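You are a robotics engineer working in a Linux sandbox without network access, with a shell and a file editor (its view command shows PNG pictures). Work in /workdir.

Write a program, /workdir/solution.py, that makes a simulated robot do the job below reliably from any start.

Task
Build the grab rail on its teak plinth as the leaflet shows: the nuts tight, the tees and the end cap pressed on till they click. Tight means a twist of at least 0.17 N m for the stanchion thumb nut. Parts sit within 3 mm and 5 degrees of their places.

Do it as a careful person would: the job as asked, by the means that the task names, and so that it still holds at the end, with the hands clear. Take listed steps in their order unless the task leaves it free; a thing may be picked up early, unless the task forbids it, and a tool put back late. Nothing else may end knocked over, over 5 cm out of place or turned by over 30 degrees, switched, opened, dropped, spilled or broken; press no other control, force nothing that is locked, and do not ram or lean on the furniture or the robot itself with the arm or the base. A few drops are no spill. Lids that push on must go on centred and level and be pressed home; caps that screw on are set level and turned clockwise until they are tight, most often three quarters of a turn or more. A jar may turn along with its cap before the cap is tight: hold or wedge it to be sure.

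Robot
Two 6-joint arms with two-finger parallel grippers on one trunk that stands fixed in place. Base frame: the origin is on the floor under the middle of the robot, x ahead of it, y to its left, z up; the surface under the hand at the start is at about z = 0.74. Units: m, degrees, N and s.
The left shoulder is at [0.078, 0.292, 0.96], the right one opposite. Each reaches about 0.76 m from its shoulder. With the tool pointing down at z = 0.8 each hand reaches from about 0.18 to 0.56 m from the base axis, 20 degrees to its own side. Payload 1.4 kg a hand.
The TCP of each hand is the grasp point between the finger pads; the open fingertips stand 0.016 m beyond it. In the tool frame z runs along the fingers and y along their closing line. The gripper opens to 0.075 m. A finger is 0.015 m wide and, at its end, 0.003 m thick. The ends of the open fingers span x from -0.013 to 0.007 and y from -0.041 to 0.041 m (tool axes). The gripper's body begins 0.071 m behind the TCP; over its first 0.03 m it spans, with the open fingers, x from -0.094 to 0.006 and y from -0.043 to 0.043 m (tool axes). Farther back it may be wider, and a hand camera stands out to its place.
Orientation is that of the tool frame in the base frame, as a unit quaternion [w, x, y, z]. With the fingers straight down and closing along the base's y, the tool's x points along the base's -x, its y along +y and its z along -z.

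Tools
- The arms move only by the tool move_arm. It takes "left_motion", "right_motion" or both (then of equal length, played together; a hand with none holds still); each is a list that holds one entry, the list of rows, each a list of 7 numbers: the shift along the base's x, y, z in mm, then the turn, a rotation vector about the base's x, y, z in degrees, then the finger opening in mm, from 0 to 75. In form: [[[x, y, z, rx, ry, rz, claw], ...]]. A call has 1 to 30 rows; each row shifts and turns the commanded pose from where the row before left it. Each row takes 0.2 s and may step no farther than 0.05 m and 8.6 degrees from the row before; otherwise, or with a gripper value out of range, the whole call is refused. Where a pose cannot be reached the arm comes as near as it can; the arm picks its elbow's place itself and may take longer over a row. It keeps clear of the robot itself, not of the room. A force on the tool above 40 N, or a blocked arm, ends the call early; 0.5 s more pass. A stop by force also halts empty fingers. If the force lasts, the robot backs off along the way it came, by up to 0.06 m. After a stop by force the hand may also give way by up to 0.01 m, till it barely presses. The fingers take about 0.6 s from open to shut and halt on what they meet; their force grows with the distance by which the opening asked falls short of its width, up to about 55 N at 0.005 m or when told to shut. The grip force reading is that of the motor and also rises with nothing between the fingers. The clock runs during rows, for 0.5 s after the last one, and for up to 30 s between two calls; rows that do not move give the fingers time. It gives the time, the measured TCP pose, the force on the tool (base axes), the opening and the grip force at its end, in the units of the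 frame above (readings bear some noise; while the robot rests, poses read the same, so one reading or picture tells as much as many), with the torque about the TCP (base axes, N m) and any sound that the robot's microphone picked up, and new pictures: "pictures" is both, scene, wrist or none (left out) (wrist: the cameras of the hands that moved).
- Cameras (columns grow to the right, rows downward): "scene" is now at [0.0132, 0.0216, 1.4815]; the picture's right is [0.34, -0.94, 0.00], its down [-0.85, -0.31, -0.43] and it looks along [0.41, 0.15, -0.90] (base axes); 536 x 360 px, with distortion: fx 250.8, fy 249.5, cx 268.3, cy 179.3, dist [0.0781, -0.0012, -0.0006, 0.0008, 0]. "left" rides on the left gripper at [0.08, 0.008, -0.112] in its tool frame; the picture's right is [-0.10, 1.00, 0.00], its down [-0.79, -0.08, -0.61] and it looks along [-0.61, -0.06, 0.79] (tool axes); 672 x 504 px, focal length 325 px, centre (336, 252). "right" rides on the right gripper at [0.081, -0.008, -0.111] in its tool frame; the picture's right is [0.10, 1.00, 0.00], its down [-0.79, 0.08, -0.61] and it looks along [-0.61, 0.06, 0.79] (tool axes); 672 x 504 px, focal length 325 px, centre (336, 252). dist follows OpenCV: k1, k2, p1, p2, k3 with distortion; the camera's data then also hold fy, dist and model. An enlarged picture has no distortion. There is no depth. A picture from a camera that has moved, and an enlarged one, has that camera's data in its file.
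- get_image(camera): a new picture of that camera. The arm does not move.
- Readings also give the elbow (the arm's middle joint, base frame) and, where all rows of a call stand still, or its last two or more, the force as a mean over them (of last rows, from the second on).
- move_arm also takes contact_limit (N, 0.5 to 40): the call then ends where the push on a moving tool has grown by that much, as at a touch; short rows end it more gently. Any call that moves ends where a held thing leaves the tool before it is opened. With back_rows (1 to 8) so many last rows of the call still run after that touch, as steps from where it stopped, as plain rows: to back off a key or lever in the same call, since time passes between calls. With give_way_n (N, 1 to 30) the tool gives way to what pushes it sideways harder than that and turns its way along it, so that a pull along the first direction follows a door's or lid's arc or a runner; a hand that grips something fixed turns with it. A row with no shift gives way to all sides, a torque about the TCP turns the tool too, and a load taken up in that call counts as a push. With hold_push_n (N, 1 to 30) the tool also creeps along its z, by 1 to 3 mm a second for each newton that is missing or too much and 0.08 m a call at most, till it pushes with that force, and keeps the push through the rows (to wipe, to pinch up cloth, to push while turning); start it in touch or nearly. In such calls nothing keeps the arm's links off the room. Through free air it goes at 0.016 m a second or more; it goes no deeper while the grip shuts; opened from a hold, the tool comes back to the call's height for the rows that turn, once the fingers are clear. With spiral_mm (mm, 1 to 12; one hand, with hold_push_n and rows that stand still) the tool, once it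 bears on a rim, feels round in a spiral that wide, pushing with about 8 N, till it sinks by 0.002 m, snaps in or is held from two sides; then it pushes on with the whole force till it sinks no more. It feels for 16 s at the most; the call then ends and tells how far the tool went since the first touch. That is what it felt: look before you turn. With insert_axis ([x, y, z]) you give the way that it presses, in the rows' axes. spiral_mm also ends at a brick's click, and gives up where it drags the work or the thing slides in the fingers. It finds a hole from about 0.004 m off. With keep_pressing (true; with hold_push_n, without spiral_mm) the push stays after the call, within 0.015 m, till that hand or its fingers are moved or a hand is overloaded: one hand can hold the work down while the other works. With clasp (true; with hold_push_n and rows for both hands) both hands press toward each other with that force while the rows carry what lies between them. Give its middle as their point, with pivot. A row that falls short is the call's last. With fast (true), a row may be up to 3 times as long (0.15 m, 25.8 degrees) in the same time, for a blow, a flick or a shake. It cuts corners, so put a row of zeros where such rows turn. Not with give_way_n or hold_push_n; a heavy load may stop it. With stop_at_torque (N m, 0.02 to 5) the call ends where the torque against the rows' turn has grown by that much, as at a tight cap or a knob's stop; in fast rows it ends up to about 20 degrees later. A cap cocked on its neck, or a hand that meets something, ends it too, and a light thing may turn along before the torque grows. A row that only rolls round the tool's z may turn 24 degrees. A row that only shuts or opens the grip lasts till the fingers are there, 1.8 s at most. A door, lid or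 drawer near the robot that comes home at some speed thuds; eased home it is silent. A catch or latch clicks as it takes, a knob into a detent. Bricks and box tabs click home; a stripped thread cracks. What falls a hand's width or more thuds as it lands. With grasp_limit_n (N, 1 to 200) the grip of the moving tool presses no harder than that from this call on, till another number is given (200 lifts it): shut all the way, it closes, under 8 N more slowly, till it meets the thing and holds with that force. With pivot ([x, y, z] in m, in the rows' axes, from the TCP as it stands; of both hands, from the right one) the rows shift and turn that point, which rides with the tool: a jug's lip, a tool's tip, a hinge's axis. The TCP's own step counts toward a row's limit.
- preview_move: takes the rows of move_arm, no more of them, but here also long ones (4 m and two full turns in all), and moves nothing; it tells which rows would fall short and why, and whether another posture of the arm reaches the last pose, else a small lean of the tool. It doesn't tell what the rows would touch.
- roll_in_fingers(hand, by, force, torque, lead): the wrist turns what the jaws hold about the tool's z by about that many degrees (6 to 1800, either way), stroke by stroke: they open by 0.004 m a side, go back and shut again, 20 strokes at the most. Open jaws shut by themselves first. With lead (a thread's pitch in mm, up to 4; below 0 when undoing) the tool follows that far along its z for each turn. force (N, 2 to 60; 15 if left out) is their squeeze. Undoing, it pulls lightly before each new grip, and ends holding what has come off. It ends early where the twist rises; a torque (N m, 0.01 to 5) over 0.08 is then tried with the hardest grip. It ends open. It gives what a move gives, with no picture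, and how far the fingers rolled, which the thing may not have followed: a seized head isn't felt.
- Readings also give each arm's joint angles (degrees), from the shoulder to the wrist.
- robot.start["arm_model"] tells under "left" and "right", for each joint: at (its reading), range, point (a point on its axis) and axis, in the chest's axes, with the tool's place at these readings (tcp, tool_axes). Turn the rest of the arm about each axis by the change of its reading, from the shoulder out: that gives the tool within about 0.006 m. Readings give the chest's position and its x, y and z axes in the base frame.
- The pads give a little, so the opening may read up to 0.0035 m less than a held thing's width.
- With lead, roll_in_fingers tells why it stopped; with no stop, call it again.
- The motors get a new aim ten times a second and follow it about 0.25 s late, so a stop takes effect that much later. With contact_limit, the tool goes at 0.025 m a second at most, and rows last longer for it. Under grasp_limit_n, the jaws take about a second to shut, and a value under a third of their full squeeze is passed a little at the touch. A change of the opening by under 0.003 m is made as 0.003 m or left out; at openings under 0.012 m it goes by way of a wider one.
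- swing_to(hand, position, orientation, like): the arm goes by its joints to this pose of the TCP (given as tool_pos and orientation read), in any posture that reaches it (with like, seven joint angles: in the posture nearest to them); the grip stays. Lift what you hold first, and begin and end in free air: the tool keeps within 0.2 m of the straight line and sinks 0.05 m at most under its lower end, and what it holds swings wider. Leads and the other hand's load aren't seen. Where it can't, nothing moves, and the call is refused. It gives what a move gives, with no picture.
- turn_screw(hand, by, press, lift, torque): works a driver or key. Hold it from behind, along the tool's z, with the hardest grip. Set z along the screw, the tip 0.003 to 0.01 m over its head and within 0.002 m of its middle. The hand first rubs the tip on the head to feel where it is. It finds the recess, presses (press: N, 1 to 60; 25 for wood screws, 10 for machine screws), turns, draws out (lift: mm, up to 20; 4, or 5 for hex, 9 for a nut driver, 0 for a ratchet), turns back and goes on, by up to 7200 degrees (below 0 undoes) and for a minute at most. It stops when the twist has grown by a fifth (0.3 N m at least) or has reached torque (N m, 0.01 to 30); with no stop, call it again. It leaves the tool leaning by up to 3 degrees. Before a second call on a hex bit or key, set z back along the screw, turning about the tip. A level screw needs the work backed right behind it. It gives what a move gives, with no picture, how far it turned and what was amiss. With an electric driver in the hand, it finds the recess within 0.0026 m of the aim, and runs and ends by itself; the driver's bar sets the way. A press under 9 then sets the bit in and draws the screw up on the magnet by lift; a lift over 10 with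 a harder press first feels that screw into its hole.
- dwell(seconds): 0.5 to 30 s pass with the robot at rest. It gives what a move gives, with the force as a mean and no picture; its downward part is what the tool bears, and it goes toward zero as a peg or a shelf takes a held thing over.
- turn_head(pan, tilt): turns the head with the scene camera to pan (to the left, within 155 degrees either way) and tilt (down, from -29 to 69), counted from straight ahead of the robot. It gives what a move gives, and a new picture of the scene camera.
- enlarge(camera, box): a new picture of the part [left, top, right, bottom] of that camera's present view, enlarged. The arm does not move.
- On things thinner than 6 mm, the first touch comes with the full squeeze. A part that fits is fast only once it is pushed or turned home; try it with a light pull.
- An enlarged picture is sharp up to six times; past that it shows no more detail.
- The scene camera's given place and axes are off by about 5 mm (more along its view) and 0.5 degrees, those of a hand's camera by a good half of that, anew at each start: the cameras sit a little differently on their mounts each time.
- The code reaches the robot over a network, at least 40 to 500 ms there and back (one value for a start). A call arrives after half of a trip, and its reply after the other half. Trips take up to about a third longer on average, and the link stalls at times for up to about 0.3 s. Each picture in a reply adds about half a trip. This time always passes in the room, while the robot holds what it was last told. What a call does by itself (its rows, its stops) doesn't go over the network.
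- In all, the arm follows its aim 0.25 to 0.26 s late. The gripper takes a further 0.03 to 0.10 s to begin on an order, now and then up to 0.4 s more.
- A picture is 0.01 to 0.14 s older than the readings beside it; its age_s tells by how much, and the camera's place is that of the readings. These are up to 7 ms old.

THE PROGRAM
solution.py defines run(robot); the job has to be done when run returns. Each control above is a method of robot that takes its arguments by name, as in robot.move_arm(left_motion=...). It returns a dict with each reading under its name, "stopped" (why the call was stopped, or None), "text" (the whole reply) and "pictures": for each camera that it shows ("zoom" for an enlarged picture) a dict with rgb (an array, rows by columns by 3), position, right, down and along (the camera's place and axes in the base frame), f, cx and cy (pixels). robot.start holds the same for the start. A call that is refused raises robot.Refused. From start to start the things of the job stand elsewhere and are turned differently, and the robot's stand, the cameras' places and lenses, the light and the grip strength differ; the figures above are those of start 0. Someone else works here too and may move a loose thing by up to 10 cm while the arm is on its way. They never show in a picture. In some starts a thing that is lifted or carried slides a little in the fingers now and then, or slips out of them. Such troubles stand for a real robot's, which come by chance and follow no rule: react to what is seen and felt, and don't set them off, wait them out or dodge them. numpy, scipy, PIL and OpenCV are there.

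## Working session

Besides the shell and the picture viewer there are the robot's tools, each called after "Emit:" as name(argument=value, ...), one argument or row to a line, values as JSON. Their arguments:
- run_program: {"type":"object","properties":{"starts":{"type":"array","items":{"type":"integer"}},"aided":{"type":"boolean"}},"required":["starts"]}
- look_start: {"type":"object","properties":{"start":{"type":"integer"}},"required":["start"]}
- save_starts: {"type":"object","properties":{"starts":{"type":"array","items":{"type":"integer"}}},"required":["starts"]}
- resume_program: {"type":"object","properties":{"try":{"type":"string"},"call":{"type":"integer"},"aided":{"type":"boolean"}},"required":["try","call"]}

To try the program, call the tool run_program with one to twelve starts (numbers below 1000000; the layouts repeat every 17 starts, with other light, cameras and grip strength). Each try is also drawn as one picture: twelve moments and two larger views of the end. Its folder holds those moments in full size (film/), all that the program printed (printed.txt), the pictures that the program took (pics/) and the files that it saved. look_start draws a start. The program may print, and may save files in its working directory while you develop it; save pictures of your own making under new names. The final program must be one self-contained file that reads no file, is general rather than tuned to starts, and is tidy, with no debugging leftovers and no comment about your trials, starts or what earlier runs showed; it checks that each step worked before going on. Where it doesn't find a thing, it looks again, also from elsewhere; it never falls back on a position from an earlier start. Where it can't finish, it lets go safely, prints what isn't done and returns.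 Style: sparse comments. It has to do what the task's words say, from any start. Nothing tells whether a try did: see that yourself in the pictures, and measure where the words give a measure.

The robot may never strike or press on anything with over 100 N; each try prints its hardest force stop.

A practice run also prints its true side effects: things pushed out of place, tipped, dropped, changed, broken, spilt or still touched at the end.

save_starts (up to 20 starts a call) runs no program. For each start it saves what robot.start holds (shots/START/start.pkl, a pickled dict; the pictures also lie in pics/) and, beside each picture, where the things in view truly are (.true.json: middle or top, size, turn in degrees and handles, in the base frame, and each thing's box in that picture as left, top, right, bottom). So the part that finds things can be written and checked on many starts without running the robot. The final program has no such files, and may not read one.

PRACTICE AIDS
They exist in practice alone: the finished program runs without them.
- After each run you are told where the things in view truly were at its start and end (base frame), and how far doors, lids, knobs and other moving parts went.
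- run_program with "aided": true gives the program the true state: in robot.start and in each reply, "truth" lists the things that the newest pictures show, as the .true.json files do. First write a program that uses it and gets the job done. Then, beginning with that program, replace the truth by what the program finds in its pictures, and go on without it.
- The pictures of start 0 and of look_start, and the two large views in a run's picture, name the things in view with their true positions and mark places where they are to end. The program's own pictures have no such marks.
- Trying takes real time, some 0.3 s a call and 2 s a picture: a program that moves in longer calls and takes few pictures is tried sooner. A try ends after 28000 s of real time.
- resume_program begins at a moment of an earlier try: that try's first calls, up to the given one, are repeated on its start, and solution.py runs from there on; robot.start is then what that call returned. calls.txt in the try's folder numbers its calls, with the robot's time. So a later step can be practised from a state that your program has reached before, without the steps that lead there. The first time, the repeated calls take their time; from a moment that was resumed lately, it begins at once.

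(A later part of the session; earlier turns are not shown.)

```bash
cd /workdir && cat src/d_arm.py src/e_world.py
```

```text
# ---------------------------------------------------------------- arms

JOINTS = [0, 1, 3, 4, 5, 6]
UPRIGHT = np.array([0, 0, 90, 90, 90, 0]) * DEG
STIFFNESS = np.array([80, 80, 80, 20, 15, 15])
DEAD_BAND = np.array([0.27, 0.68, 0.55, 0.42, 0.3, 0.36]) * DEG
# Calibration of an arm: joint offsets, joint play, sag under load, camera mount, arm base.
CALIBRATION = np.r_[[0] * 6, np.array([0.2, 0.1, 0.1, 0.1, 0.12, 0.14]) * DEG, np.array([0.03, 0.03, 0.4]) * DEG, [0] * 12]
CALIBRATION_SPREAD = np.r_[[2 * DEG] * 6, [0.08 * DEG] * 6, np.array([0.06, 0.06, 0.3]) * DEG,
                           [2.5 * MM] * 3, [0.3 * DEG] * 3, [1.5 * MM] * 3, [0.2 * DEG] * 3]


def from_quaternion(w, x, y, z):
    return Rotation.from_quat([x, y, z, w]).as_matrix()


class Arm:
    """Kinematics of one arm. Joint angles are those that the motors read; poses are true ones."""

    def __init__(self, name, start):
        model, chest = start['arm_model'][name], np.array(start['chest position'])
        self.name = name
        self.limits = np.radians(model['range'])[JOINTS].T
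        self.set_zero(np.radians(model['at'])[JOINTS], np.array(model['axis'])[JOINTS], np.array(model['point'])[JOINTS] + chest,
                      pose(model['tcp'] + chest, Rotation.from_matrix(np.array(model['tool_axes']).T).as_matrix()))
        self.mount = inv(self.home) @ View(start['pictures'][name]).pose
        self.q = self.zero
        home, axes, points = self.chain(UPRIGHT)
        self.set_zero(UPRIGHT, axes, points, home)
        self.calibration = CALIBRATION.copy()
        self.aim, self.in_step = self.q.copy(), False
        self.motion, self.sides = np.zeros(6), np.ones(6)
        self.claw, self.width = 75.0, start[name + '_width'] / MM
        self.force, self.torque = np.zeros(3), np.zeros(3)
        self.load = None

    def set_zero(self, zero, axes, points, home):
        self.zero, self.axes, self.points, self.home = zero, axes / np.linalg.norm(axes, axis=1)[:, None], points, home
        self.screws = np.zeros((6, 4, 4))
        for screw, axis, point in zip(self.screws, self.axes, points):
            screw[:3, :3], screw[:3, 3] = np.cross(np.eye(3), axis), np.cross(point, axis)
        self.wrist = np.r_[points[5, :2], points[4, 2]]

    def chain(self, q):
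        """Tool pose, joint axes and joint points of an ideal arm."""
        angle = (q - self.zero)[..., None, None]
        steps = np.eye(4) + np.sin(angle) * self.screws + (1 - np.cos(angle)) * (self.screws @ self.screws)
        for i in range(1, 6):
            steps[..., i, :, :] = steps[..., i - 1, :, :] @ steps[..., i, :, :]
        axes = (steps[..., :3, :3] @ self.axes[..., None])[..., 0]
        points = (steps[..., :3, :3] @ self.points[..., None])[..., 0] + steps[..., :3, 3]
        return steps[..., 5, :, :] @ self.home, axes, points

    def jacobian(self, q, point):
        _, axes, points = self.chain(q)
        return np.vstack([np.cross(axes, point - points).T, axes.T])

    def bend(self, q, motion, calibration):
        """True minus read joint angles."""
        T, axes, points = self.chain(q + calibration[:6])
        masses = [(1.3, (points[..., 1, :] + points[..., 2, :]) / 2), (1.0, (points[..., 2, :] + points[..., 3, :]) / 2),
                  (0.45, points[..., 4, :]), (0.4, points[..., 5, :]), (0.6, points[..., 5, :] + 0.04 * T[..., :3, 2])]
        torque = np.zeros(q.shape)
        for last, (mass, centre) in enumerate(masses, 2):
            arm = centre[..., None, :] - points
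            torque[..., :last] += 9.8 * mass * (axes[..., 1] * arm[..., 0] - axes[..., 0] * arm[..., 1])[..., :last]
        sag = np.r_[0, calibration[12:15], calibration[14], 0]
        return calibration[:6] + calibration[6:12] * np.clip(torque / 0.12 - motion, -1, 1) + sag * torque

    def true_chain(self, q, motion=0.0, calibration=None):
        calibration = self.calibration if calibration is None else calibration
        T, _, points = self.chain(q + self.bend(q, motion, calibration))
        base = shift(*self.points[0]) @ twist(calibration[21:]) @ shift(*-self.points[0])
        return base @ T, apply(base, points)

    def tool(self):
        return self.true_chain(self.q, self.motion)[0]

    def camera_mount(self, calibration=None):
        return self.mount @ twist((self.calibration if calibration is None else calibration)[15:21])

    def camera(self, calibration=None):
        return self.true_chain(self.q, self.motion, calibration)[0] @ self.camera_mount(calibration)

    def solve(self, T, motion=0.0):
        """Joint angles for tool poses; NaN where the arm is too short."""
        T = shift(*self.points[0]) @ inv(twist(self.calibration[21:])) @ shift(*-self.points[0]) @ T @ inv(self.home)
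        wrist = T[..., :3, :3] @ self.wrist + T[..., :3, 3] - self.points[0]
        azimuth = np.arctan2(wrist[..., 1], wrist[..., 0])
        rows = (T[..., 0, :3] + 1j * T[..., 1, :3]) * np.exp(-1j * azimuth)[..., None]
        R = np.stack([rows.real, rows.imag, T[..., 2, :3]], -2)
        pitch, lean = np.arctan2(R[..., 0, 2], R[..., 2, 2]), -np.arcsin(np.clip(R[..., 1, 2], -1, 1))
        roll = np.arctan2(R[..., 1, 0], R[..., 1, 1])
        # In the arm's plane, points are complex numbers: height + i * reach.
        shoulder, elbow, knuckle, end = ((p - self.points[0]) @ (1j, 0, 1) for p in (*self.points[1:4], self.wrist))
        span = wrist[..., 2] + 1j * np.hypot(wrist[..., 0], wrist[..., 1]) - (end - knuckle) * np.exp(1j * pitch) - shoulder
        upper, fore = elbow - shoulder, knuckle - elbow
        cosine = (abs(span) ** 2 - abs(upper) ** 2 - abs(fore) ** 2) / (2 * abs(upper) * abs(fore))
        fold = np.arccos(np.where(abs(cosine) < 1, cosine, np.nan)) - np.angle(fore / upper)
        lift = np.angle(span * np.conj(upper + fore * np.exp(1j * fold)))
        q = UPRIGHT + np.stack([azimuth * self.axes[0, 2], lift, fold, wrap(pitch - lift - fold, 2 * math.pi),
                                lean * self.axes[4, 0], roll * self.axes[5, 2]], -1)
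        return q - self.bend(q - self.calibration[:6], motion, self.calibration)

    def room(self, q):
        """Degrees left to the nearest joint limit or to a stretched elbow."""
        low = np.r_[self.limits[0, :2], 17 * DEG, self.limits[0, 3:]]
        return np.nan_to_num(np.minimum(q - low, self.limits[1] - q).min(-1) / DEG, nan=-99)

    def read(self, reply):
        q = np.radians(reply[self.name + '_joint angles'])[JOINTS]
        T = self.chain(q)[0]
        weight = np.repeat([1 / (0.1 * MM), 1 / (0.04 * DEG)], 3)
        J = self.jacobian(q, T[:3, 3]) * weight[:, None]
        error = gap(T, pose(reply[self.name + '_tool_pos'], from_quaternion(*reply[self.name + '_orientation']))) * weight
        self.follow(q + np.linalg.solve(J.T @ J + np.eye(6) / (0.03 * DEG) ** 2, J.T @ error))
        self.width = reply[self.name + '_width'] / MM
        self.force, self.torque = np.array(reply[self.name + '_ft_force']), np.array(reply[self.name + '_ft_torque'])

    def follow(self, q):
        """Keeps track of the side of its play on which each joint lies."""
        self.motion = np.clip(self.motion + (q - self.q) / np.maximum(self.calibration[6:12], 0.05 * DEG), -1, 1)
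        self.q = q

    def middle(self):
        """The angles that give the present pose with each joint in the middle of its play."""
        return self.q + self.bend(self.q, self.motion, self.calibration) - self.bend(self.q, 0.0, self.calibration)

    def lead(self, path):
        """Aims that make the joints follow a path, in spite of friction and play."""
        side, last, sides = np.zeros(6), self.middle(), []
        for q in path:
            side = np.where(np.abs(q - last) > 0.04 * DEG, np.sign(q - last), side)
            last = np.where(np.abs(q - last) > 0.04 * DEG, q, last)
            sides.append(side)
        sides = np.array(sides)
        return np.where(sides == 0, self.q + np.clip(self.aim - self.q, -DEAD_BAND, DEAD_BAND), self.aims(path, sides))

    def aims(self, q, sides):
        return q + self.bend(q, 0.0, self.calibration) - self.bend(q, sides, self.calibration) + sides * DEAD_BAND

    def steps(self, waypoints, length, angle):
        """Joint waypoints cut into steps of at most this many mm and degrees."""
        path = []
        for a, b in zip(waypoints[:-1], waypoints[1:]):
            T = self.chain(np.linspace(a, b, 9))[0]
            moves = np.array([gap(A, B) for A, B in zip(T[:-1], T[1:])])
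            count = max(8 * np.linalg.norm(moves[:, :3], axis=1).max() / (length * MM),
                        8 * np.linalg.norm(moves[:, 3:], axis=1).max() / (angle * DEG), np.abs(b - a).max() / (1.6 * angle * DEG))
            path += list(np.linspace(a, b, math.ceil(count + 1e-6) + 1)[1:])


class Body:
    """The calls to the robot, with both arms' readings and commanded poses kept up to date."""

    def __init__(self, robot):
        self.robot = robot
        self.arms = self.left, self.right = Arm('left', robot.start), Arm('right', robot.start)
        self.heard = ''
        self.heed(robot.start)

    def heed(self, reply):
        for arm in self.arms:
            arm.read(reply)
        self.heard += ' '.join(line for line in reply['text'].splitlines() if line.startswith(('sound', 'heard')))
        return reply

    def rows(self, arm, aims):
        T = arm.chain(np.vstack([arm.aim, aims[:, :6]]))[0]
        return np.c_[[gap(A, B) / np.repeat([MM, DEG], 3) for A, B in zip(T[:-1], T[1:])], aims[:, 6]]

    def fit_rows(self, aims, stride):
        """Gives the arms' rows an opening, makes them equal in number, and splits those that are too long."""
        count = max(map(len, aims.values()))
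        aims = {arm: np.vstack([rows] + [rows[-1]] * (count - len(rows))) for arm, rows in aims.items()}
        aims = {arm: rows if rows.shape[1] > 6 else np.c_[rows, [arm.claw] * count] for arm, rows in aims.items()}
        rows = np.array([self.rows(arm, rows) for arm, rows in aims.items()]) / stride
        size = np.maximum(np.linalg.norm(rows[..., :3], axis=-1) / 48, np.linalg.norm(rows[..., 3:6], axis=-1) / 8.3).max(0)
        at = np.concatenate([k + np.linspace(0, 1, int(n) + 2)[1:] for k, n in enumerate(size)])
        return {arm: np.array([np.interp(at, np.arange(count + 1), column) for column in np.vstack([[*arm.aim, rows[0, 6]], rows]).T]).T
                for arm, rows in aims.items()}, len(at)

    def play(self, aims, **options):
        """Sends each arm's rows of aims (six angles, perhaps an opening); raises Stopped if the robot ends the call early."""
        aims, count = self.fit_rows(aims, 3 if options.get('fast') else 1)
        for first in range(0, count, 30):
            part = {arm: rows[first:first + 30] for arm, rows in aims.items()}
            reply = self.robot.move_arm(**{arm.name + '_motion': [self.rows(arm, rows).tolist()] for arm, rows in part.items()}, **options)
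            for arm, rows in part.items():
                arm.claw = rows[-1, 6]
                if not reply['stopped']:
                    for aim in rows[:-1, :6] if np.abs(rows[:, :6] - arm.q).max() > 3 * DEG else []:
                        arm.follow(aim)
                    arm.aim = rows[-1, :6]
            self.heed(reply)
            if reply['stopped']:
                for arm in part:
                    arm.aim, arm.in_step = arm.q.copy(), False
                raise Stopped(reply['stopped'])
        return reply

    def regain_step(self, arm):
        """Makes the commanded pose known again."""
        T = arm.chain(arm.q)[0]
        x, y, z, w = Rotation.from_matrix(T[:3, :3]).as_quat()
        arm.aim = arm.q.copy()
        self.heed(self.robot.swing_to(hand=arm.name, position=T[:3, 3].tolist(), orientation=[w, x, y, z]))
        arm.in_step = True

    def follow(self, arm, waypoints, length=42, angle=7, rest=0):
        path = arm.steps([arm.middle(), *waypoints], length, angle)
        aims = arm.lead(path)
        return self.play({arm: np.vstack([aims] + [aims[-1]] * rest)})

    def look(self, arm):
        view = View(self.robot.get_image(camera=arm.name)['pictures'][arm.name])
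        T = view.pose @ inv(arm.mount)
        now = arm.chain(arm.q)[0]
        J = arm.jacobian(arm.q, now[:3, 3])
        arm.follow(arm.q + np.linalg.solve(J.T @ J + 1e-4 * np.eye(6), J.T @ gap(now, T)))
        view.pose = arm.camera()
        return view


# ---------------------------------------------------------------- the things and the room

class Kind:
    """A sort of thing: the ways it can lie, and where fingers may pinch it.

    rests: (pose on a level top, period of its turn there). pinches: (point, axis, width, place between the fingers);
    the fingers close along that axis or, on a round thing, across it."""

    def __init__(self, name, shape, rests, pinches=(), round_=False, squeeze=200):
        self.name, self.shape, self.rests, self.pinches, self.round, self.squeeze = name, shape, rests, pinches, round_, squeeze


def lying(height, axis, degrees):
    return shift(z=height * MM) @ turn(axis, degrees)


FLAT = np.eye(4)
KINDS = {kind.name: kind for kind in [
    Kind('plinth', PLINTH, [(FLAT, 180)]),
    Kind('rest', REST, [(FLAT, 180)]),
    Kind('leaflet', LEAFLET, [(FLAT, 180)]),
    Kind('pad', PAD, [(FLAT, 180)], [((x, 0, 4), EY, 42, (0, 13)) for x in (0, -14, 14, -28, 28)]),
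    Kind('stanchion', STANCHION, [(FLAT, 180)], [((0, 0, 48), EZ, 22, (-2, 2))], True),
    Kind('nut', NUT, [(FLAT, 0)], [((0, 0, 9), EZ, 24.4, (0, 10))], True),
    Kind('tee', TEE, [(lying(15, EY, 90), 360), (lying(35, EY, 0), 180)], [((0, 0, 0), EY, 40, (-3, 3))]),
    Kind('cap', CAP, [(FLAT, 0)], [((0, 0, 9), EZ, 29, (-1, 10))], True, 40),
    Kind('grip', GRIP, [(lying(16, EY, 0), 180)], [((0, y, 0), EY, 32, (-2, 5)) for y in (-25, -12, 0, 12, 25)], True, 20),
    Kind('tube', TUBE, [(lying(12.5, EX, 0.7), 360)], [((0, y, 0), EY, 22, (-2, 7)) for y in (-120, -105, -90, -75, -60, -45)], True),
]}


class Thing:
    """A thing on the table, in a hand (grip: its pose in the tool frame) or on the plinth (seat: its pose there)."""

    def __init__(self, name, T):
        self.name, self.kind, self.shape = name, KINDS[name], KINDS[name].shape
        self.pose, self.grip, self.seat, self.share = T, None, None, 0.0

    @property
    def middle(self):
        return apply(self.pose, self.shape.middle)


class Grasp:
    """A tool pose in a thing's frame."""

    def __init__(self, tool, width, cost):
        self.tool, self.width, self.cost = tool, width, cost
        self.opening = min(75, width + 15)


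def pointing(closing, pitch=0.0):
    """Tool orientation with the fingers closing along a level line; pitch leans the hand toward its camera's side."""
    return turn(EZ, heading(closing) - 90) @ turn(EY, 180 - pitch)


def grasps(kind, T, pitches=range(-40, 56, 5)):
    """The ways to pinch a thing that lies at T with the fingers closing level."""
    floor = apply(T, kind.shape.points)[:, 2].min()
    found = []
    for rank, (point, axis, width, (x, z)) in enumerate(kind.pinches):
        axis = T[:3, :3] @ axis
        if kind.round and abs(axis[2]) > 0.95:
            lines = [rot(EZ * a * DEG) @ EY for a in range(0, 360, 10)]
        elif abs(axis[2]) < 0.3:
            lines = [side * (np.cross(axis, EZ) if kind.round else axis) for side in SIDES]
        else:
            continue
        for line, pitch in itertools.product(lines, pitches):
            tool = shift(*apply(T, np.multiply(point, MM))) @ pointing(line, pitch) @ shift(-x * MM, 0, -z * MM)
            tool[2, 3] += max(0, floor + 1.8 * MM - apply(tool, FINGERTIPS)[:, 2].min())
            found.append(Grasp(inv(T) @ tool, width, (pitch / 25) ** 2 + 0.15 * rank))
    return found


def hand_parts(arm, claw):
    """The shapes of a hand and their poses in its tool frame."""
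    return ([(shape, shift(y=side * claw / 2 * MM)) for shape, side in zip(FINGERS, SIDES)]
            + [(PALM, FLAT), (LENS, arm.mount)])


def link_points(points):
    elbow, knuckle = points[..., 2:3, :], points[..., 3:4, :]
    return np.concatenate([elbow + (knuckle - elbow) * np.linspace(0, 1, 5)[:, None],
                           (points[..., 1:2, :] + elbow) / 2, points[..., 4:6, :]], -2)


class World:
    def __init__(self, arms):
        self.arms, self.things, self.clutter = arms, [], []
        self.corner = np.array([0.22, 0.34])

    def all(self, name):
        return [thing for thing in self.things if thing.name == name]

    @property
    def plinth(self):
        return self.all('plinth')[0]

    def mounted(self):
        return [thing for thing in self.things if thing.seat is not None]

    def settle(self):
        """Moves what is mounted with the plinth, and what is held with its hand."""
        for thing in self.mounted():
            thing.pose = self.plinth.pose @ thing.seat
        for arm in self.arms:
            if arm.load:
                arm.load.pose = arm.tool() @ arm.load.grip

    def obstacles(self, arm, skip=(), alone=False):
        """Shapes, poses and the room to leave round them."""
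        self.settle()
        found = [(ROBOT_PLATE, FLAT, 6 * MM), (ROBOT_MAST, FLAT, 6 * MM), (STAIR, shift(*self.corner, TABLE), 12 * MM)]
        found += [(thing.shape, thing.pose, 10 * MM if thing.name == 'leaflet' else 0.0)
                  for thing in self.things if thing is not arm.load and thing not in skip]
        found += [(shape, FLAT, 3 * MM) for shape in self.clutter]
        for other in self.arms:
            if other is not arm and not alone:
                found += self.arm_shapes(other, other.q, other.claw)
        return found

    def arm_shapes(self, arm, q, claw):
        tool, points = arm.true_chain(q)
        return ([(shape, tool @ T, 6 * MM) for shape, T in hand_parts(arm, claw)]
                + [(BALL, pose(point), 0.0) for point in link_points(points)])

    def clearance(self, arm, q, claw, obstacles, load=None, most=30 * MM):
        """For rows of joint angles, the least distance from the arm and its load (shape, grip) to anything."""
        tool, points = arm.true_chain(np.atleast_2d(q))
        parts = hand_parts(arm, claw) + ([load] if load else [])
        skin = np.vstack([apply(T, shape.skin) for shape, T in parts])
        links = link_points(points)
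        P = np.concatenate([skin @ tool[:, :3, :3].transpose(0, 2, 1) + tool[:, None, :3, 3], links], 1)
        radius = np.concatenate([np.full(len(shape.skin), 3 * MM if shape in (PALM, LENS) else 0) for shape, _ in parts]
                                + [np.full(links.shape[1], 48 * MM)])
        least = np.minimum(P[..., 2] - TABLE - radius, most)
        low, high = P.min(1), P.max(1)
        for shape, T, room in obstacles:
            corners = apply(T, box(*zip(shape.low / MM, shape.high / MM)))
            a, b = corners.min(0) - room - most, corners.max(0) + room + most
            rows = np.flatnonzero(np.all((high > a - 48 * MM) & (low < b + 48 * MM), 1))
            row, column = np.nonzero(np.all((P[rows] + radius[:, None] > a) & (P[rows] - radius[:, None] < b), -1))
            if len(row):
                row = rows[row]
                near = apply(inv(T), P[row, column])
                distance = np.min([solid.distance(near) for solid in shape.solids], 0) - room - radius[column]
                least[row, column] = np.minimum(least[row, column], distance)
        # The robot keeps its hands off its own plate by the poses that it reads.
        read, skin = arm.chain(np.atleast_2d(q))[0], np.vstack([apply(arm.mount, LENS.points), PALM.skin[::3]])
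        plate = ROBOT_PLATE.solids[0].distance(skin @ read[:, :3, :3].transpose(0, 2, 1) + read[:, None, :3, 3])
        return np.minimum(least.min(1), plate.min(1) - 4 * MM)

    def route(self, arm, goal, margin=14 * MM):
        """Joint waypoints to the goal that keep clear of everything, as low as that allows."""
        start, obstacles = arm.middle(), self.obstacles(arm)
        load = (arm.load.shape, arm.load.grip) if arm.load else None
        claw = arm.width if arm.load else max(arm.claw, arm.width)
        ends = self.clearance(arm, [start, goal], claw, obstacles, load) - 1.5 * MM

        def raised(q, height):
            q = arm.solve(shift(z=height) @ arm.true_chain(q)[0])
            return np.clip(q, arm.limits[0] + 4 * DEG, arm.limits[1] - 4 * DEG)

        def detours():
            yield []
            for height in np.array([25, 50, 75, 105, 140, 190]) * MM:
                level = max(arm.true_chain(q)[0][2, 3] for q in (start, goal))
                rise = [level + height - arm.true_chain(q)[0][2, 3] - 25 * MM for q in (start, goal)]
                yield [raised(q, h) for q, h in zip((start, goal), rise) if h > 5 * MM]
            random = np.random.default_rng(0)
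            for trial in range(400):
                up = [raised(q, random.uniform(0, 0.1)) for q in (start, goal)]
                via = (up[0] + up[1]) / 2 + (np.array([0, -12, -5, 0, 0, 0]) + random.normal(size=6) * (10 + trial / 10)) * DEG
                yield [q for q in (up[0], via, up[1]) if arm.room(q) > 2]

        for detour in detours():
            waypoints = [start, *detour, goal]
            if np.isnan(waypoints).any():
                continue
            path = np.vstack([start, arm.steps(waypoints, 14, 4)])
            run = np.r_[0, np.cumsum(np.linalg.norm(np.diff(arm.chain(path)[0][:, :3, 3], axis=0), axis=1))]
            need = np.minimum(margin, np.minimum(ends[0] + 0.2 * run, ends[1] + 0.2 * (run[-1] - run)))
            if all((self.clearance(arm, path[k::4], claw, obstacles, load) >= need[k::4]).all() for k in (2, 0, 1, 3) if len(path) > k):
                return waypoints[1:]
        raise Failed(f'no clear way for the {arm.name} arm')
```

```bash
cd /workdir && cat src/c_vision.py src/f_sight.py
```

```text
# ---------------------------------------------------------------- pictures

class View:
    """A picture without distortion, and its camera's pose."""

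    def __init__(self, picture):
        self.rgb = np.asarray(picture['rgb'], np.float32)
        self.f, self.centre = picture['f'], np.array([picture['cx'], picture['cy']], float)
        axes = np.array([picture['right'], picture['down'], picture['along']], float).T
        self.pose = pose(picture['position'], Rotation.from_matrix(axes).as_matrix())
        self.size = np.array(self.rgb.shape[1::-1])

    def project(self, P):
        return P[..., :2] / np.maximum(P[..., 2:], 1e-3) * self.f + self.centre

    def inside(self, uv, margin):
        return np.all((uv >= margin) & (uv <= self.size - 1 - margin), axis=-1)

    def sample(self, uv):
        uv = uv.astype(np.float32)
        return cv2.remap(self.rgb, uv[..., 0], uv[..., 1], cv2.INTER_LINEAR, borderMode=cv2.BORDER_REPLICATE)


def overhead(views, low, high, height):
    """What cameras in one place see of a level plane, as one picture from above with a pixel per mm."""
    x, y = np.meshgrid(np.arange(low[0], high[0], MM), np.arange(high[1], low[1], -MM))
    P = np.stack([x, y, np.full(x.shape, height)], -1)
    rgb, best = np.zeros(P.shape, np.float32), np.full(x.shape, -np.inf)
    for view in views:
        uv = view.project(apply(inv(view.pose), P))
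        inset = np.minimum(uv, view.size - 1 - uv).min(-1)
        rgb[inset > best] = view.sample(uv)[inset > best]
        best = np.maximum(best, inset)
    eye = views[0].pose[:3, 3]
    top = View(dict(rgb=rgb, position=eye, right=EX, down=-EY, along=-EZ, f=(eye[2] - height) / MM,
                    cx=(eye[0] - low[0]) / MM, cy=(high[1] - eye[1]) / MM))
    top.places, top.valid = P, best > 0
    return top


def may_hide(front, front_radius, back, back_radius):
    along = np.clip(front @ back / (back @ back), 0, 1)
    return norm(front - along * back) < front_radius + along * back_radius + 5 * MM


def outline(shape, T, view, blockers, spacing):
    """Visible edge points of a shape posed at T in the camera: places, image normals, looks."""
    eye = inv(T)[:3, 3]
    chains = []
    for solid in shape.solids:
        P = apply(T, solid.points)
        if solid.look and P[:, 2].min() > 5 * MM:
            hull = cv2.convexHull(view.project(P).astype(np.float32), returnPoints=False)[:, 0]
            chains.append((solid.points[hull], solid.look, solid))
    for points, normal, look in shape.rims:
        if normal @ (eye - points[0]) > 0.25 * norm(eye - points[0]) and apply(T, points)[:, 2].min() > 5 * MM:
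            chains.append((points, look, None))
    sight = apply(T, shape.middle)
    blockers = [(other, B, margin) for other, B, margin in blockers if may_hide(apply(B, other.middle), other.radius, sight, shape.radius)]
    places, normals, looks = [np.zeros((0, 3))], [np.zeros((0, 2))], []
    for points, look, owner in chains:
        points = np.vstack([points, points[:1]])
        P = apply(T, points)
        uv = view.project(P)
        step = np.diff(uv, axis=0)
        length = np.hypot(*step.T) + 1e-9
        run = np.r_[0, np.cumsum(length)]
        at = np.arange(spacing / 2, run[-1], min(spacing, run[-1] / 24))
        i = np.searchsorted(run, at) - 1
        s = (at - run[i]) / length[i]
        s = s / P[i + 1, 2] / (s / P[i + 1, 2] + (1 - s) / P[i, 2])
        place = points[i] + s[:, None] * (points[i + 1] - points[i])
        side = np.sign(np.sum(uv[:-1, 0] * uv[1:, 1] - uv[1:, 0] * uv[:-1, 1]))
        normal = side * np.c_[step[i, 1], -step[i, 0]] / length[i, None]
        seen = view.inside(view.project(apply(T, place)), 3)
        place, normal = place[seen], normal[seen]
        seen = np.ones(len(place), bool)
        for other in shape.solids:
            if other is not owner:
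                seen &= ~other.hides(eye, place, 0.3 * MM if owner else -0.3 * MM)
        for other, B, margin in blockers:
            to_other = inv(B) @ T
            for solid in other.solids:
                seen &= ~solid.hides(apply(to_other, eye), apply(to_other, place), margin)
        places.append(place[seen])
        normals.append(normal[seen])
        looks += [look] * int(seen.sum())
    return np.vstack(places), np.vstack(normals), np.array(looks)


def edge_strength(colours, step, look):
    """How much a step in colour, from inside outward, looks like an edge with this look."""
    red, green, blue = np.moveaxis(step / (colours + 12), -1, 0)
    if look == 'warm':
        return 1.6 * (green - red)
    if look == 'gold':
        return blue - 0.6 * red - 0.4 * green
    if look == 'stud':
        return red - blue
    if look == 'dark':
        return step[..., 1] / 90
    return np.sqrt(np.mean(step ** 2, -1) / (0.5 * colours.mean(-1) + 80) ** 2 + 4 * (red - green) ** 2)


def search(top, shape, poses, reach, blockers=()):
    """Slides a shape's outline over an overhead picture; gives (score, shifted pose) for each pose."""
    reach = round(reach / MM)
    colours = cv2.GaussianBlur(top.rgb, (0, 0), 0.8)
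    dy, dx = np.gradient(colours, axis=(0, 1))
    to_camera = inv(top.pose)
    blockers = [(other, to_camera @ B, margin) for other, B, margin in blockers]

    @functools.cache
    def response(look, direction):
        c, s = math.cos(direction * math.pi / 8), math.sin(direction * math.pi / 8)
        strength = edge_strength(colours, c * dx + s * dy, look) - 0.8 * np.abs(edge_strength(colours, c * dy - s * dx, look))
        strength = np.tanh(np.maximum(strength, 0) / 0.05).astype(np.float32) * top.valid
        return np.pad(cv2.blur(cv2.dilate(strength, np.ones((2, 2))), (2, 2), anchor=(0, 0)), reach)

    found = []
    for T in poses:
        P, normals, looks = outline(shape, to_camera @ T, top, blockers, 3 + shape.radius / (25 * MM))
        uv = np.round(top.project(apply(to_camera @ T, P))).astype(int)
        directions = np.round(np.arctan2(normals[:, 1], normals[:, 0]) * 8 / math.pi).astype(int)
        score = np.zeros((2 * reach + 1,) * 2, np.float32)
        for (u, v), look, direction in zip(uv, looks, directions):
            score += response(look, direction % (8 if look == 'any' else 16))[v:v + 2 * reach + 1, u:u + 2 * reach + 1]
        v, u = np.unravel_index(score.argmax(), score.shape)
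        found.append((score[v, u] / (len(uv) + 5), shift((u - reach) * MM, (reach - v) * MM) @ T))
    return sorted(found, key=lambda item: -item[0])


def slide(view, shape, poses, reach, blockers):
    middle = apply(poses[0], shape.middle)
    half = 1.3 * shape.radius + reach + 8 * MM
    return search(overhead([view], middle - half, middle + half, middle[2]), shape, poses, reach, blockers)


def find_edges(view, uv, normals, looks, reach):
    """Distance along each normal to the best edge within reach, and its weight."""
    pitch = max(1.0, reach / 14)
    along = np.arange(-math.ceil(reach / pitch) - 3, math.ceil(reach / pitch) + 4) * pitch
    lines = uv[:, None] + along[None, :, None] * normals[:, None]
    across = normals[:, None, ::-1] * (1, -1) * pitch
    colours = sum(view.sample(lines + k * across) for k in (-2, -1, 0, 1, 2)) / 5
    colours = cv2.GaussianBlur(colours, (5, 1), 0.8)
    strength = np.zeros(colours.shape[:2])
    for look in set(looks):
        strength[looks == look] = edge_strength(colours[looks == look], np.gradient(colours[looks == look], axis=1), look)
    middle = strength[:, 1:-1]
    peak = (middle >= strength[:, :-2]) & (middle > strength[:, 2:]) & (np.abs(along[1:-1]) <= reach + 0.5)
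    score = np.where(peak, np.sqrt(np.maximum(middle, 0)), 0) * np.exp(-0.5 * (along[1:-1] / reach) ** 2)
    best, rows = score.argmax(1) + 1, np.arange(len(uv))
    a, b, c = (strength[rows, best + k] for k in (-1, 0, 1))
    offset = along[best] + pitch * np.clip(0.5 * (a - c) / np.minimum(a - 2 * b + c, -1e-9), -0.5, 0.5)
    return offset, np.clip(b / 0.04 - 0.25, 0, 1) * (score.max(1) > 0)


class Fit:
    """Shifts and turns a frame, within given spreads, until its shapes' outlines lie on a picture's edges.

    parts: (shape, pose in the frame). blockers: (shape, pose, margin) of what may hide them."""

    def __init__(self, view, frame, parts, spread, reaches, blockers=()):
        self.view, self.first, self.parts, self.spread = view, inv(view.pose) @ frame, parts, np.asarray(spread, float)
        self.blockers = [(shape, inv(view.pose) @ T, margin) for shape, T, margin in blockers]
        self.x = np.zeros(6)
        for reach in reaches:
            self.match(reach * MM)
            self.solve()
        self.seen = self.first @ twist(self.x)
        self.pose = view.pose @ self.seen

    def match(self, reach):
        frame, found = self.first @ twist(self.x), []
        for k, (shape, T) in enumerate(self.parts):
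            others = [(other, frame @ B, -0.5 * MM) for i, (other, B) in enumerate(self.parts) if i != k]
            P, normals, looks = outline(shape, frame @ T, self.view, self.blockers + others, 3 + shape.radius / (35 * MM))
            found.append((apply(T, P), normals, looks))
        self.points, self.normals, looks = (np.concatenate(item) for item in zip(*found))
        self.target, self.weight, self.scale = np.zeros(0), np.zeros(0), 1.0
        if len(looks):
            seen = apply(frame, self.points)
            pixels = max(2.2, reach * self.view.f / np.median(seen[:, 2]))
            uv = self.view.project(seen)
            offset, self.weight = find_edges(self.view, uv, self.normals, looks, pixels)
            self.target, self.scale = np.sum(uv * self.normals, 1) + offset, max(0.6, pixels / 4)

    def errors(self, x):
        return np.sum(self.view.project(apply(self.first @ twist(x), self.points)) * self.normals, 1) - self.target

    def solve(self):
        error = self.errors(self.x)
        J = np.array([(self.errors(self.x + d) - error) / 1e-3 for d in np.diag(self.spread * 1e-3)]).T
        step = np.zeros(6)
        for loose in (3, 2, 1.4, 1, 1, 1):
            # Neighbouring edge points err together, so each counts as a part of one measurement.
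            w = 0.25 * self.weight / (1 + ((error + J @ step) / (self.scale * loose)) ** 2) ** 2 / self.scale ** 2
            H = J.T @ (J * w[:, None]) + np.eye(6)
            step = -np.linalg.solve(H, J.T @ (w * error) + self.x / self.spread)
        self.x = self.x + step * self.spread
        self.covariance = np.linalg.inv(H) * np.outer(self.spread, self.spread)
        self.count = float(np.sum(self.weight * (np.abs(error + J @ step) < 2 * self.scale)))
        self.share = self.count / (len(error) + 5)


# ---------------------------------------------------------------- seeing with the hands

def spread(shift_mm, height_mm, tilt_deg, turn_deg):
    return np.array([shift_mm * MM, shift_mm * MM, height_mm * MM, tilt_deg * DEG, tilt_deg * DEG, turn_deg * DEG])


def level_frame(T, shape):
    """A frame in a thing's middle with the base's axes."""
    return pose(apply(T, shape.middle))


def turned(T, shape, degrees):
    middle = level_frame(T, shape)
    return middle @ turn(EZ, degrees) @ inv(middle) @ T


def resting(kind, T):
    """The way of lying that is nearest to a pose, and the period of its turn."""
    return max(kind.rests, key=lambda rest: rest[0][2, :3] @ T[2, :3])


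class Calibrator:
    """A Kalman filter over both arms' calibration and the plinth's place, fed with views of the plinth."""

    def __init__(self, arms):
        self.arms, self.views = arms, {arm: 0 for arm in arms}
        self.place = np.zeros(3)
        self.covariance = np.diag(np.r_[CALIBRATION_SPREAD, CALIBRATION_SPREAD, 0, 0, 0] ** 2)

    def forget_place(self, T, shift_mm, turn_deg):
        self.place = np.r_[T[:2, 3], heading(T[:3, 0]) * DEG]
        self.covariance[-3:], self.covariance[:, -3:] = 0, 0
        self.loosen(shift_mm, turn_deg)

    def loosen(self, shift_mm, turn_deg):
        self.covariance[-3:, -3:] += np.diag(np.array([shift_mm * MM, shift_mm * MM, turn_deg * DEG]) ** 2)

    def update(self, arm, fit):
        """Takes in a view; gives the plinth's most likely pose in that camera."""
        size = len(CALIBRATION)
        own = np.r_[np.arange(size) + size * self.arms.index(arm), -3, -2, -1]
        prior = np.r_[self.arms[0].calibration, self.arms[1].calibration, self.place]

        def error(x):
            E = inv(fit.seen) @ inv(arm.camera(x[:size])) @ pose((*x[-3:-1], TABLE), rot(EZ * x[-1]))
            return np.r_[E[:3, 3], rotvec(E[:3, :3])]

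        state = prior
        for _ in range(3 if self.views[arm] < 3 else 1):
            e = error(state[own])
            H = np.zeros((6, len(prior)))
            H[:, own] = np.array([(error(state[own] + d) - e) / 1e-5 for d in np.eye(len(own)) * 1e-5]).T
            joints = H[:, own[:6]]
            noise = fit.covariance + joints @ joints.T * (0.08 * DEG) ** 2 + np.diag(spread(0.4, 0.4, 0.12, 0.08) ** 2)
            surprise = -e - H @ (prior - state)
            if self.views[arm] >= 3 and surprise @ np.linalg.solve(H @ self.covariance @ H.T + noise, surprise) > 30:
                self.loosen(50, 20)
                noise = 4 * noise
            total = H @ self.covariance @ H.T + noise
            gain = np.linalg.solve(total, H @ self.covariance).T
            state = prior + gain @ surprise
        self.covariance = self.covariance - gain @ H @ self.covariance
        self.arms[0].calibration, self.arms[1].calibration, self.place = state[:size], state[size:-3], state[-3:]
        self.views[arm] += 1
        return fit.seen @ twist(-fit.covariance @ np.linalg.solve(total, surprise))

    def plinth(self):
        return pose((*self.place[:2], TABLE), rot(EZ * self.place[2]))


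class Sight:
    """Measures things in the hand cameras' pictures."""

    def __init__(self, body, world):
        self.body, self.world, self.calibrator = body, world, Calibrator(body.arms)

    def blockers(self, skip):
        self.world.settle()
        found = [(thing.shape, thing.pose, (-0.5 if thing.name in ('plinth', 'rest') or thing.seat is not None else 1.5) * MM)
                 for thing in self.world.things if thing not in skip]
        for arm in self.body.arms:
            found += [(shape, arm.tool() @ T, 2 * MM) for shape, T in hand_parts(arm, arm.width)[:3]]
        return found + [(ROBOT_PLATE, FLAT, 5 * MM)]

    def plinth(self, arm, view, reach=0.0):
        """Measures the plinth with all that is mounted on it; searches for it first if reach is given."""
        plinth, mounted = self.world.plinth, self.world.mounted()
        blockers, frame = self.blockers([plinth, *mounted]), self.calibrator.plinth()
        parts = [(PLINTH, FLAT)] + [(thing.shape, thing.seat) for thing in mounted]
        rough = self.calibrator.views[arm] < 3
        if reach:
            turns = np.arange(-2, 2.1) * 2.5 if reach < 0.04 else np.arange(-10, 10.1) * 2.5
            frame = slide(view, PLINTH, [frame @ turn(EZ, a) for a in turns], reach, blockers)[0][1]
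        fit = Fit(view, frame, parts, spread(15, 10, 3, 4) if rough else spread(6, 2.5, 0.6, 2),
                  (25, 16, 10, 6, 4, 2.5, 1.5, 1) if rough else (8, 4, 2.5, 1.5, 1) if reach else (5, 3, 1.5, 1), blockers)
        if fit.share < 0.5 or fit.count < 30:
            return False
        seen = self.calibrator.update(arm, fit)
        view.pose = arm.camera()
        plinth.pose = view.pose @ seen
        self.world.settle()
        return True

    def loose(self, view, thing, reach, turn_deg):
        """Measures a thing that lies about where it is thought to."""
        shape, blockers = NUT.plain if thing.name == 'nut' else thing.shape, self.blockers([thing])
        period = resting(thing.kind, thing.pose)[1]
        step = min(10, 2.5 * MM / shape.radius / DEG)
        count = int(min(turn_deg, period / 2) / step)
        fits = []
        for _, T in slide(view, shape, [turned(thing.pose, shape, step * k) for k in range(-count, count + 1)], reach, blockers)[:2]:
            frame = level_frame(T, shape)
            fit = Fit(view, frame, [(shape, inv(frame) @ T)], spread(4, 1.5, 0.4, 6 if period else 1e-3), (3, 2, 1.2, 0.8), blockers)
            fits.append((fit.share, fit.count, fit.pose @ inv(frame) @ T))
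        share, count, T = max(fits, key=lambda item: item[0])
        if share < 0.45 or count < 12:
            return False
        thing.pose = T
        return True

    def seated(self, view, thing, offsets=((0, 0, 0),)):
        """Measures a mounted thing, trying these offsets (mm) from its seat; gives its pose on the plinth, or None."""
        shape, blockers, plinth = thing.shape, self.blockers([thing]), self.world.plinth.pose
        fits = []
        for offset in offsets:
            T = plinth @ shift(*np.multiply(offset, MM)) @ thing.seat
            frame = level_frame(T, shape)
            fit = Fit(view, frame, [(shape, inv(frame) @ T)], spread(0.8, 2, 1, 1e-3 if thing.name == 'nut' else 3), (2.5, 1.5, 0.8), blockers)
            fits.append((fit.share, fit.count, inv(plinth) @ fit.pose @ inv(frame) @ T))
        share, count, T = max(fits, key=lambda item: item[0])
        return T if share > 0.5 and count > 8 else None

    def held(self, arm, view):
        """Measures how a thing sits in the fingers, where it may have slid or turned."""
        thing, tool = arm.load, arm.tool()
        frame, blockers = tool @ shift(z=6 * MM), self.blockers([thing])
        part = [(thing.shape, inv(frame) @ tool @ thing.grip)]
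        small = thing.shape.radius < 30 * MM
        spreads = np.array([3 * MM, 1.5 * MM, 1.5 * MM, 0.7 * DEG, (1 if small else 2.5) * DEG, (0.5 if small else 2) * DEG])
        fit = Fit(view, frame, part, spreads, (3, 1.5, 0.8), blockers)
        if fit.share < thing.share - 0.06:
            slips = [shift(x * MM, 0, z * MM) @ turn(EY, tip) for x, z, tip in itertools.product((-5, 0, 5), (0, 5, 10), (0, -9, 9))]
            for slip in slips[::3] if small else slips:
                other = Fit(view, frame @ slip, part, spreads * (1, 1, 2, 1, 2, 2), (6, 4, 2.5, 1.5, 0.8), blockers)
                fit = other if other.share > fit.share + 0.04 and other.count > 0.7 * fit.count else fit
                if fit.share > thing.share:
                    break
        if fit.share < 0.5 or fit.count < 8:
            return False
        thing.grip, thing.share = inv(tool) @ fit.pose @ part[0][1], fit.share
        self.world.settle()
        return True
```

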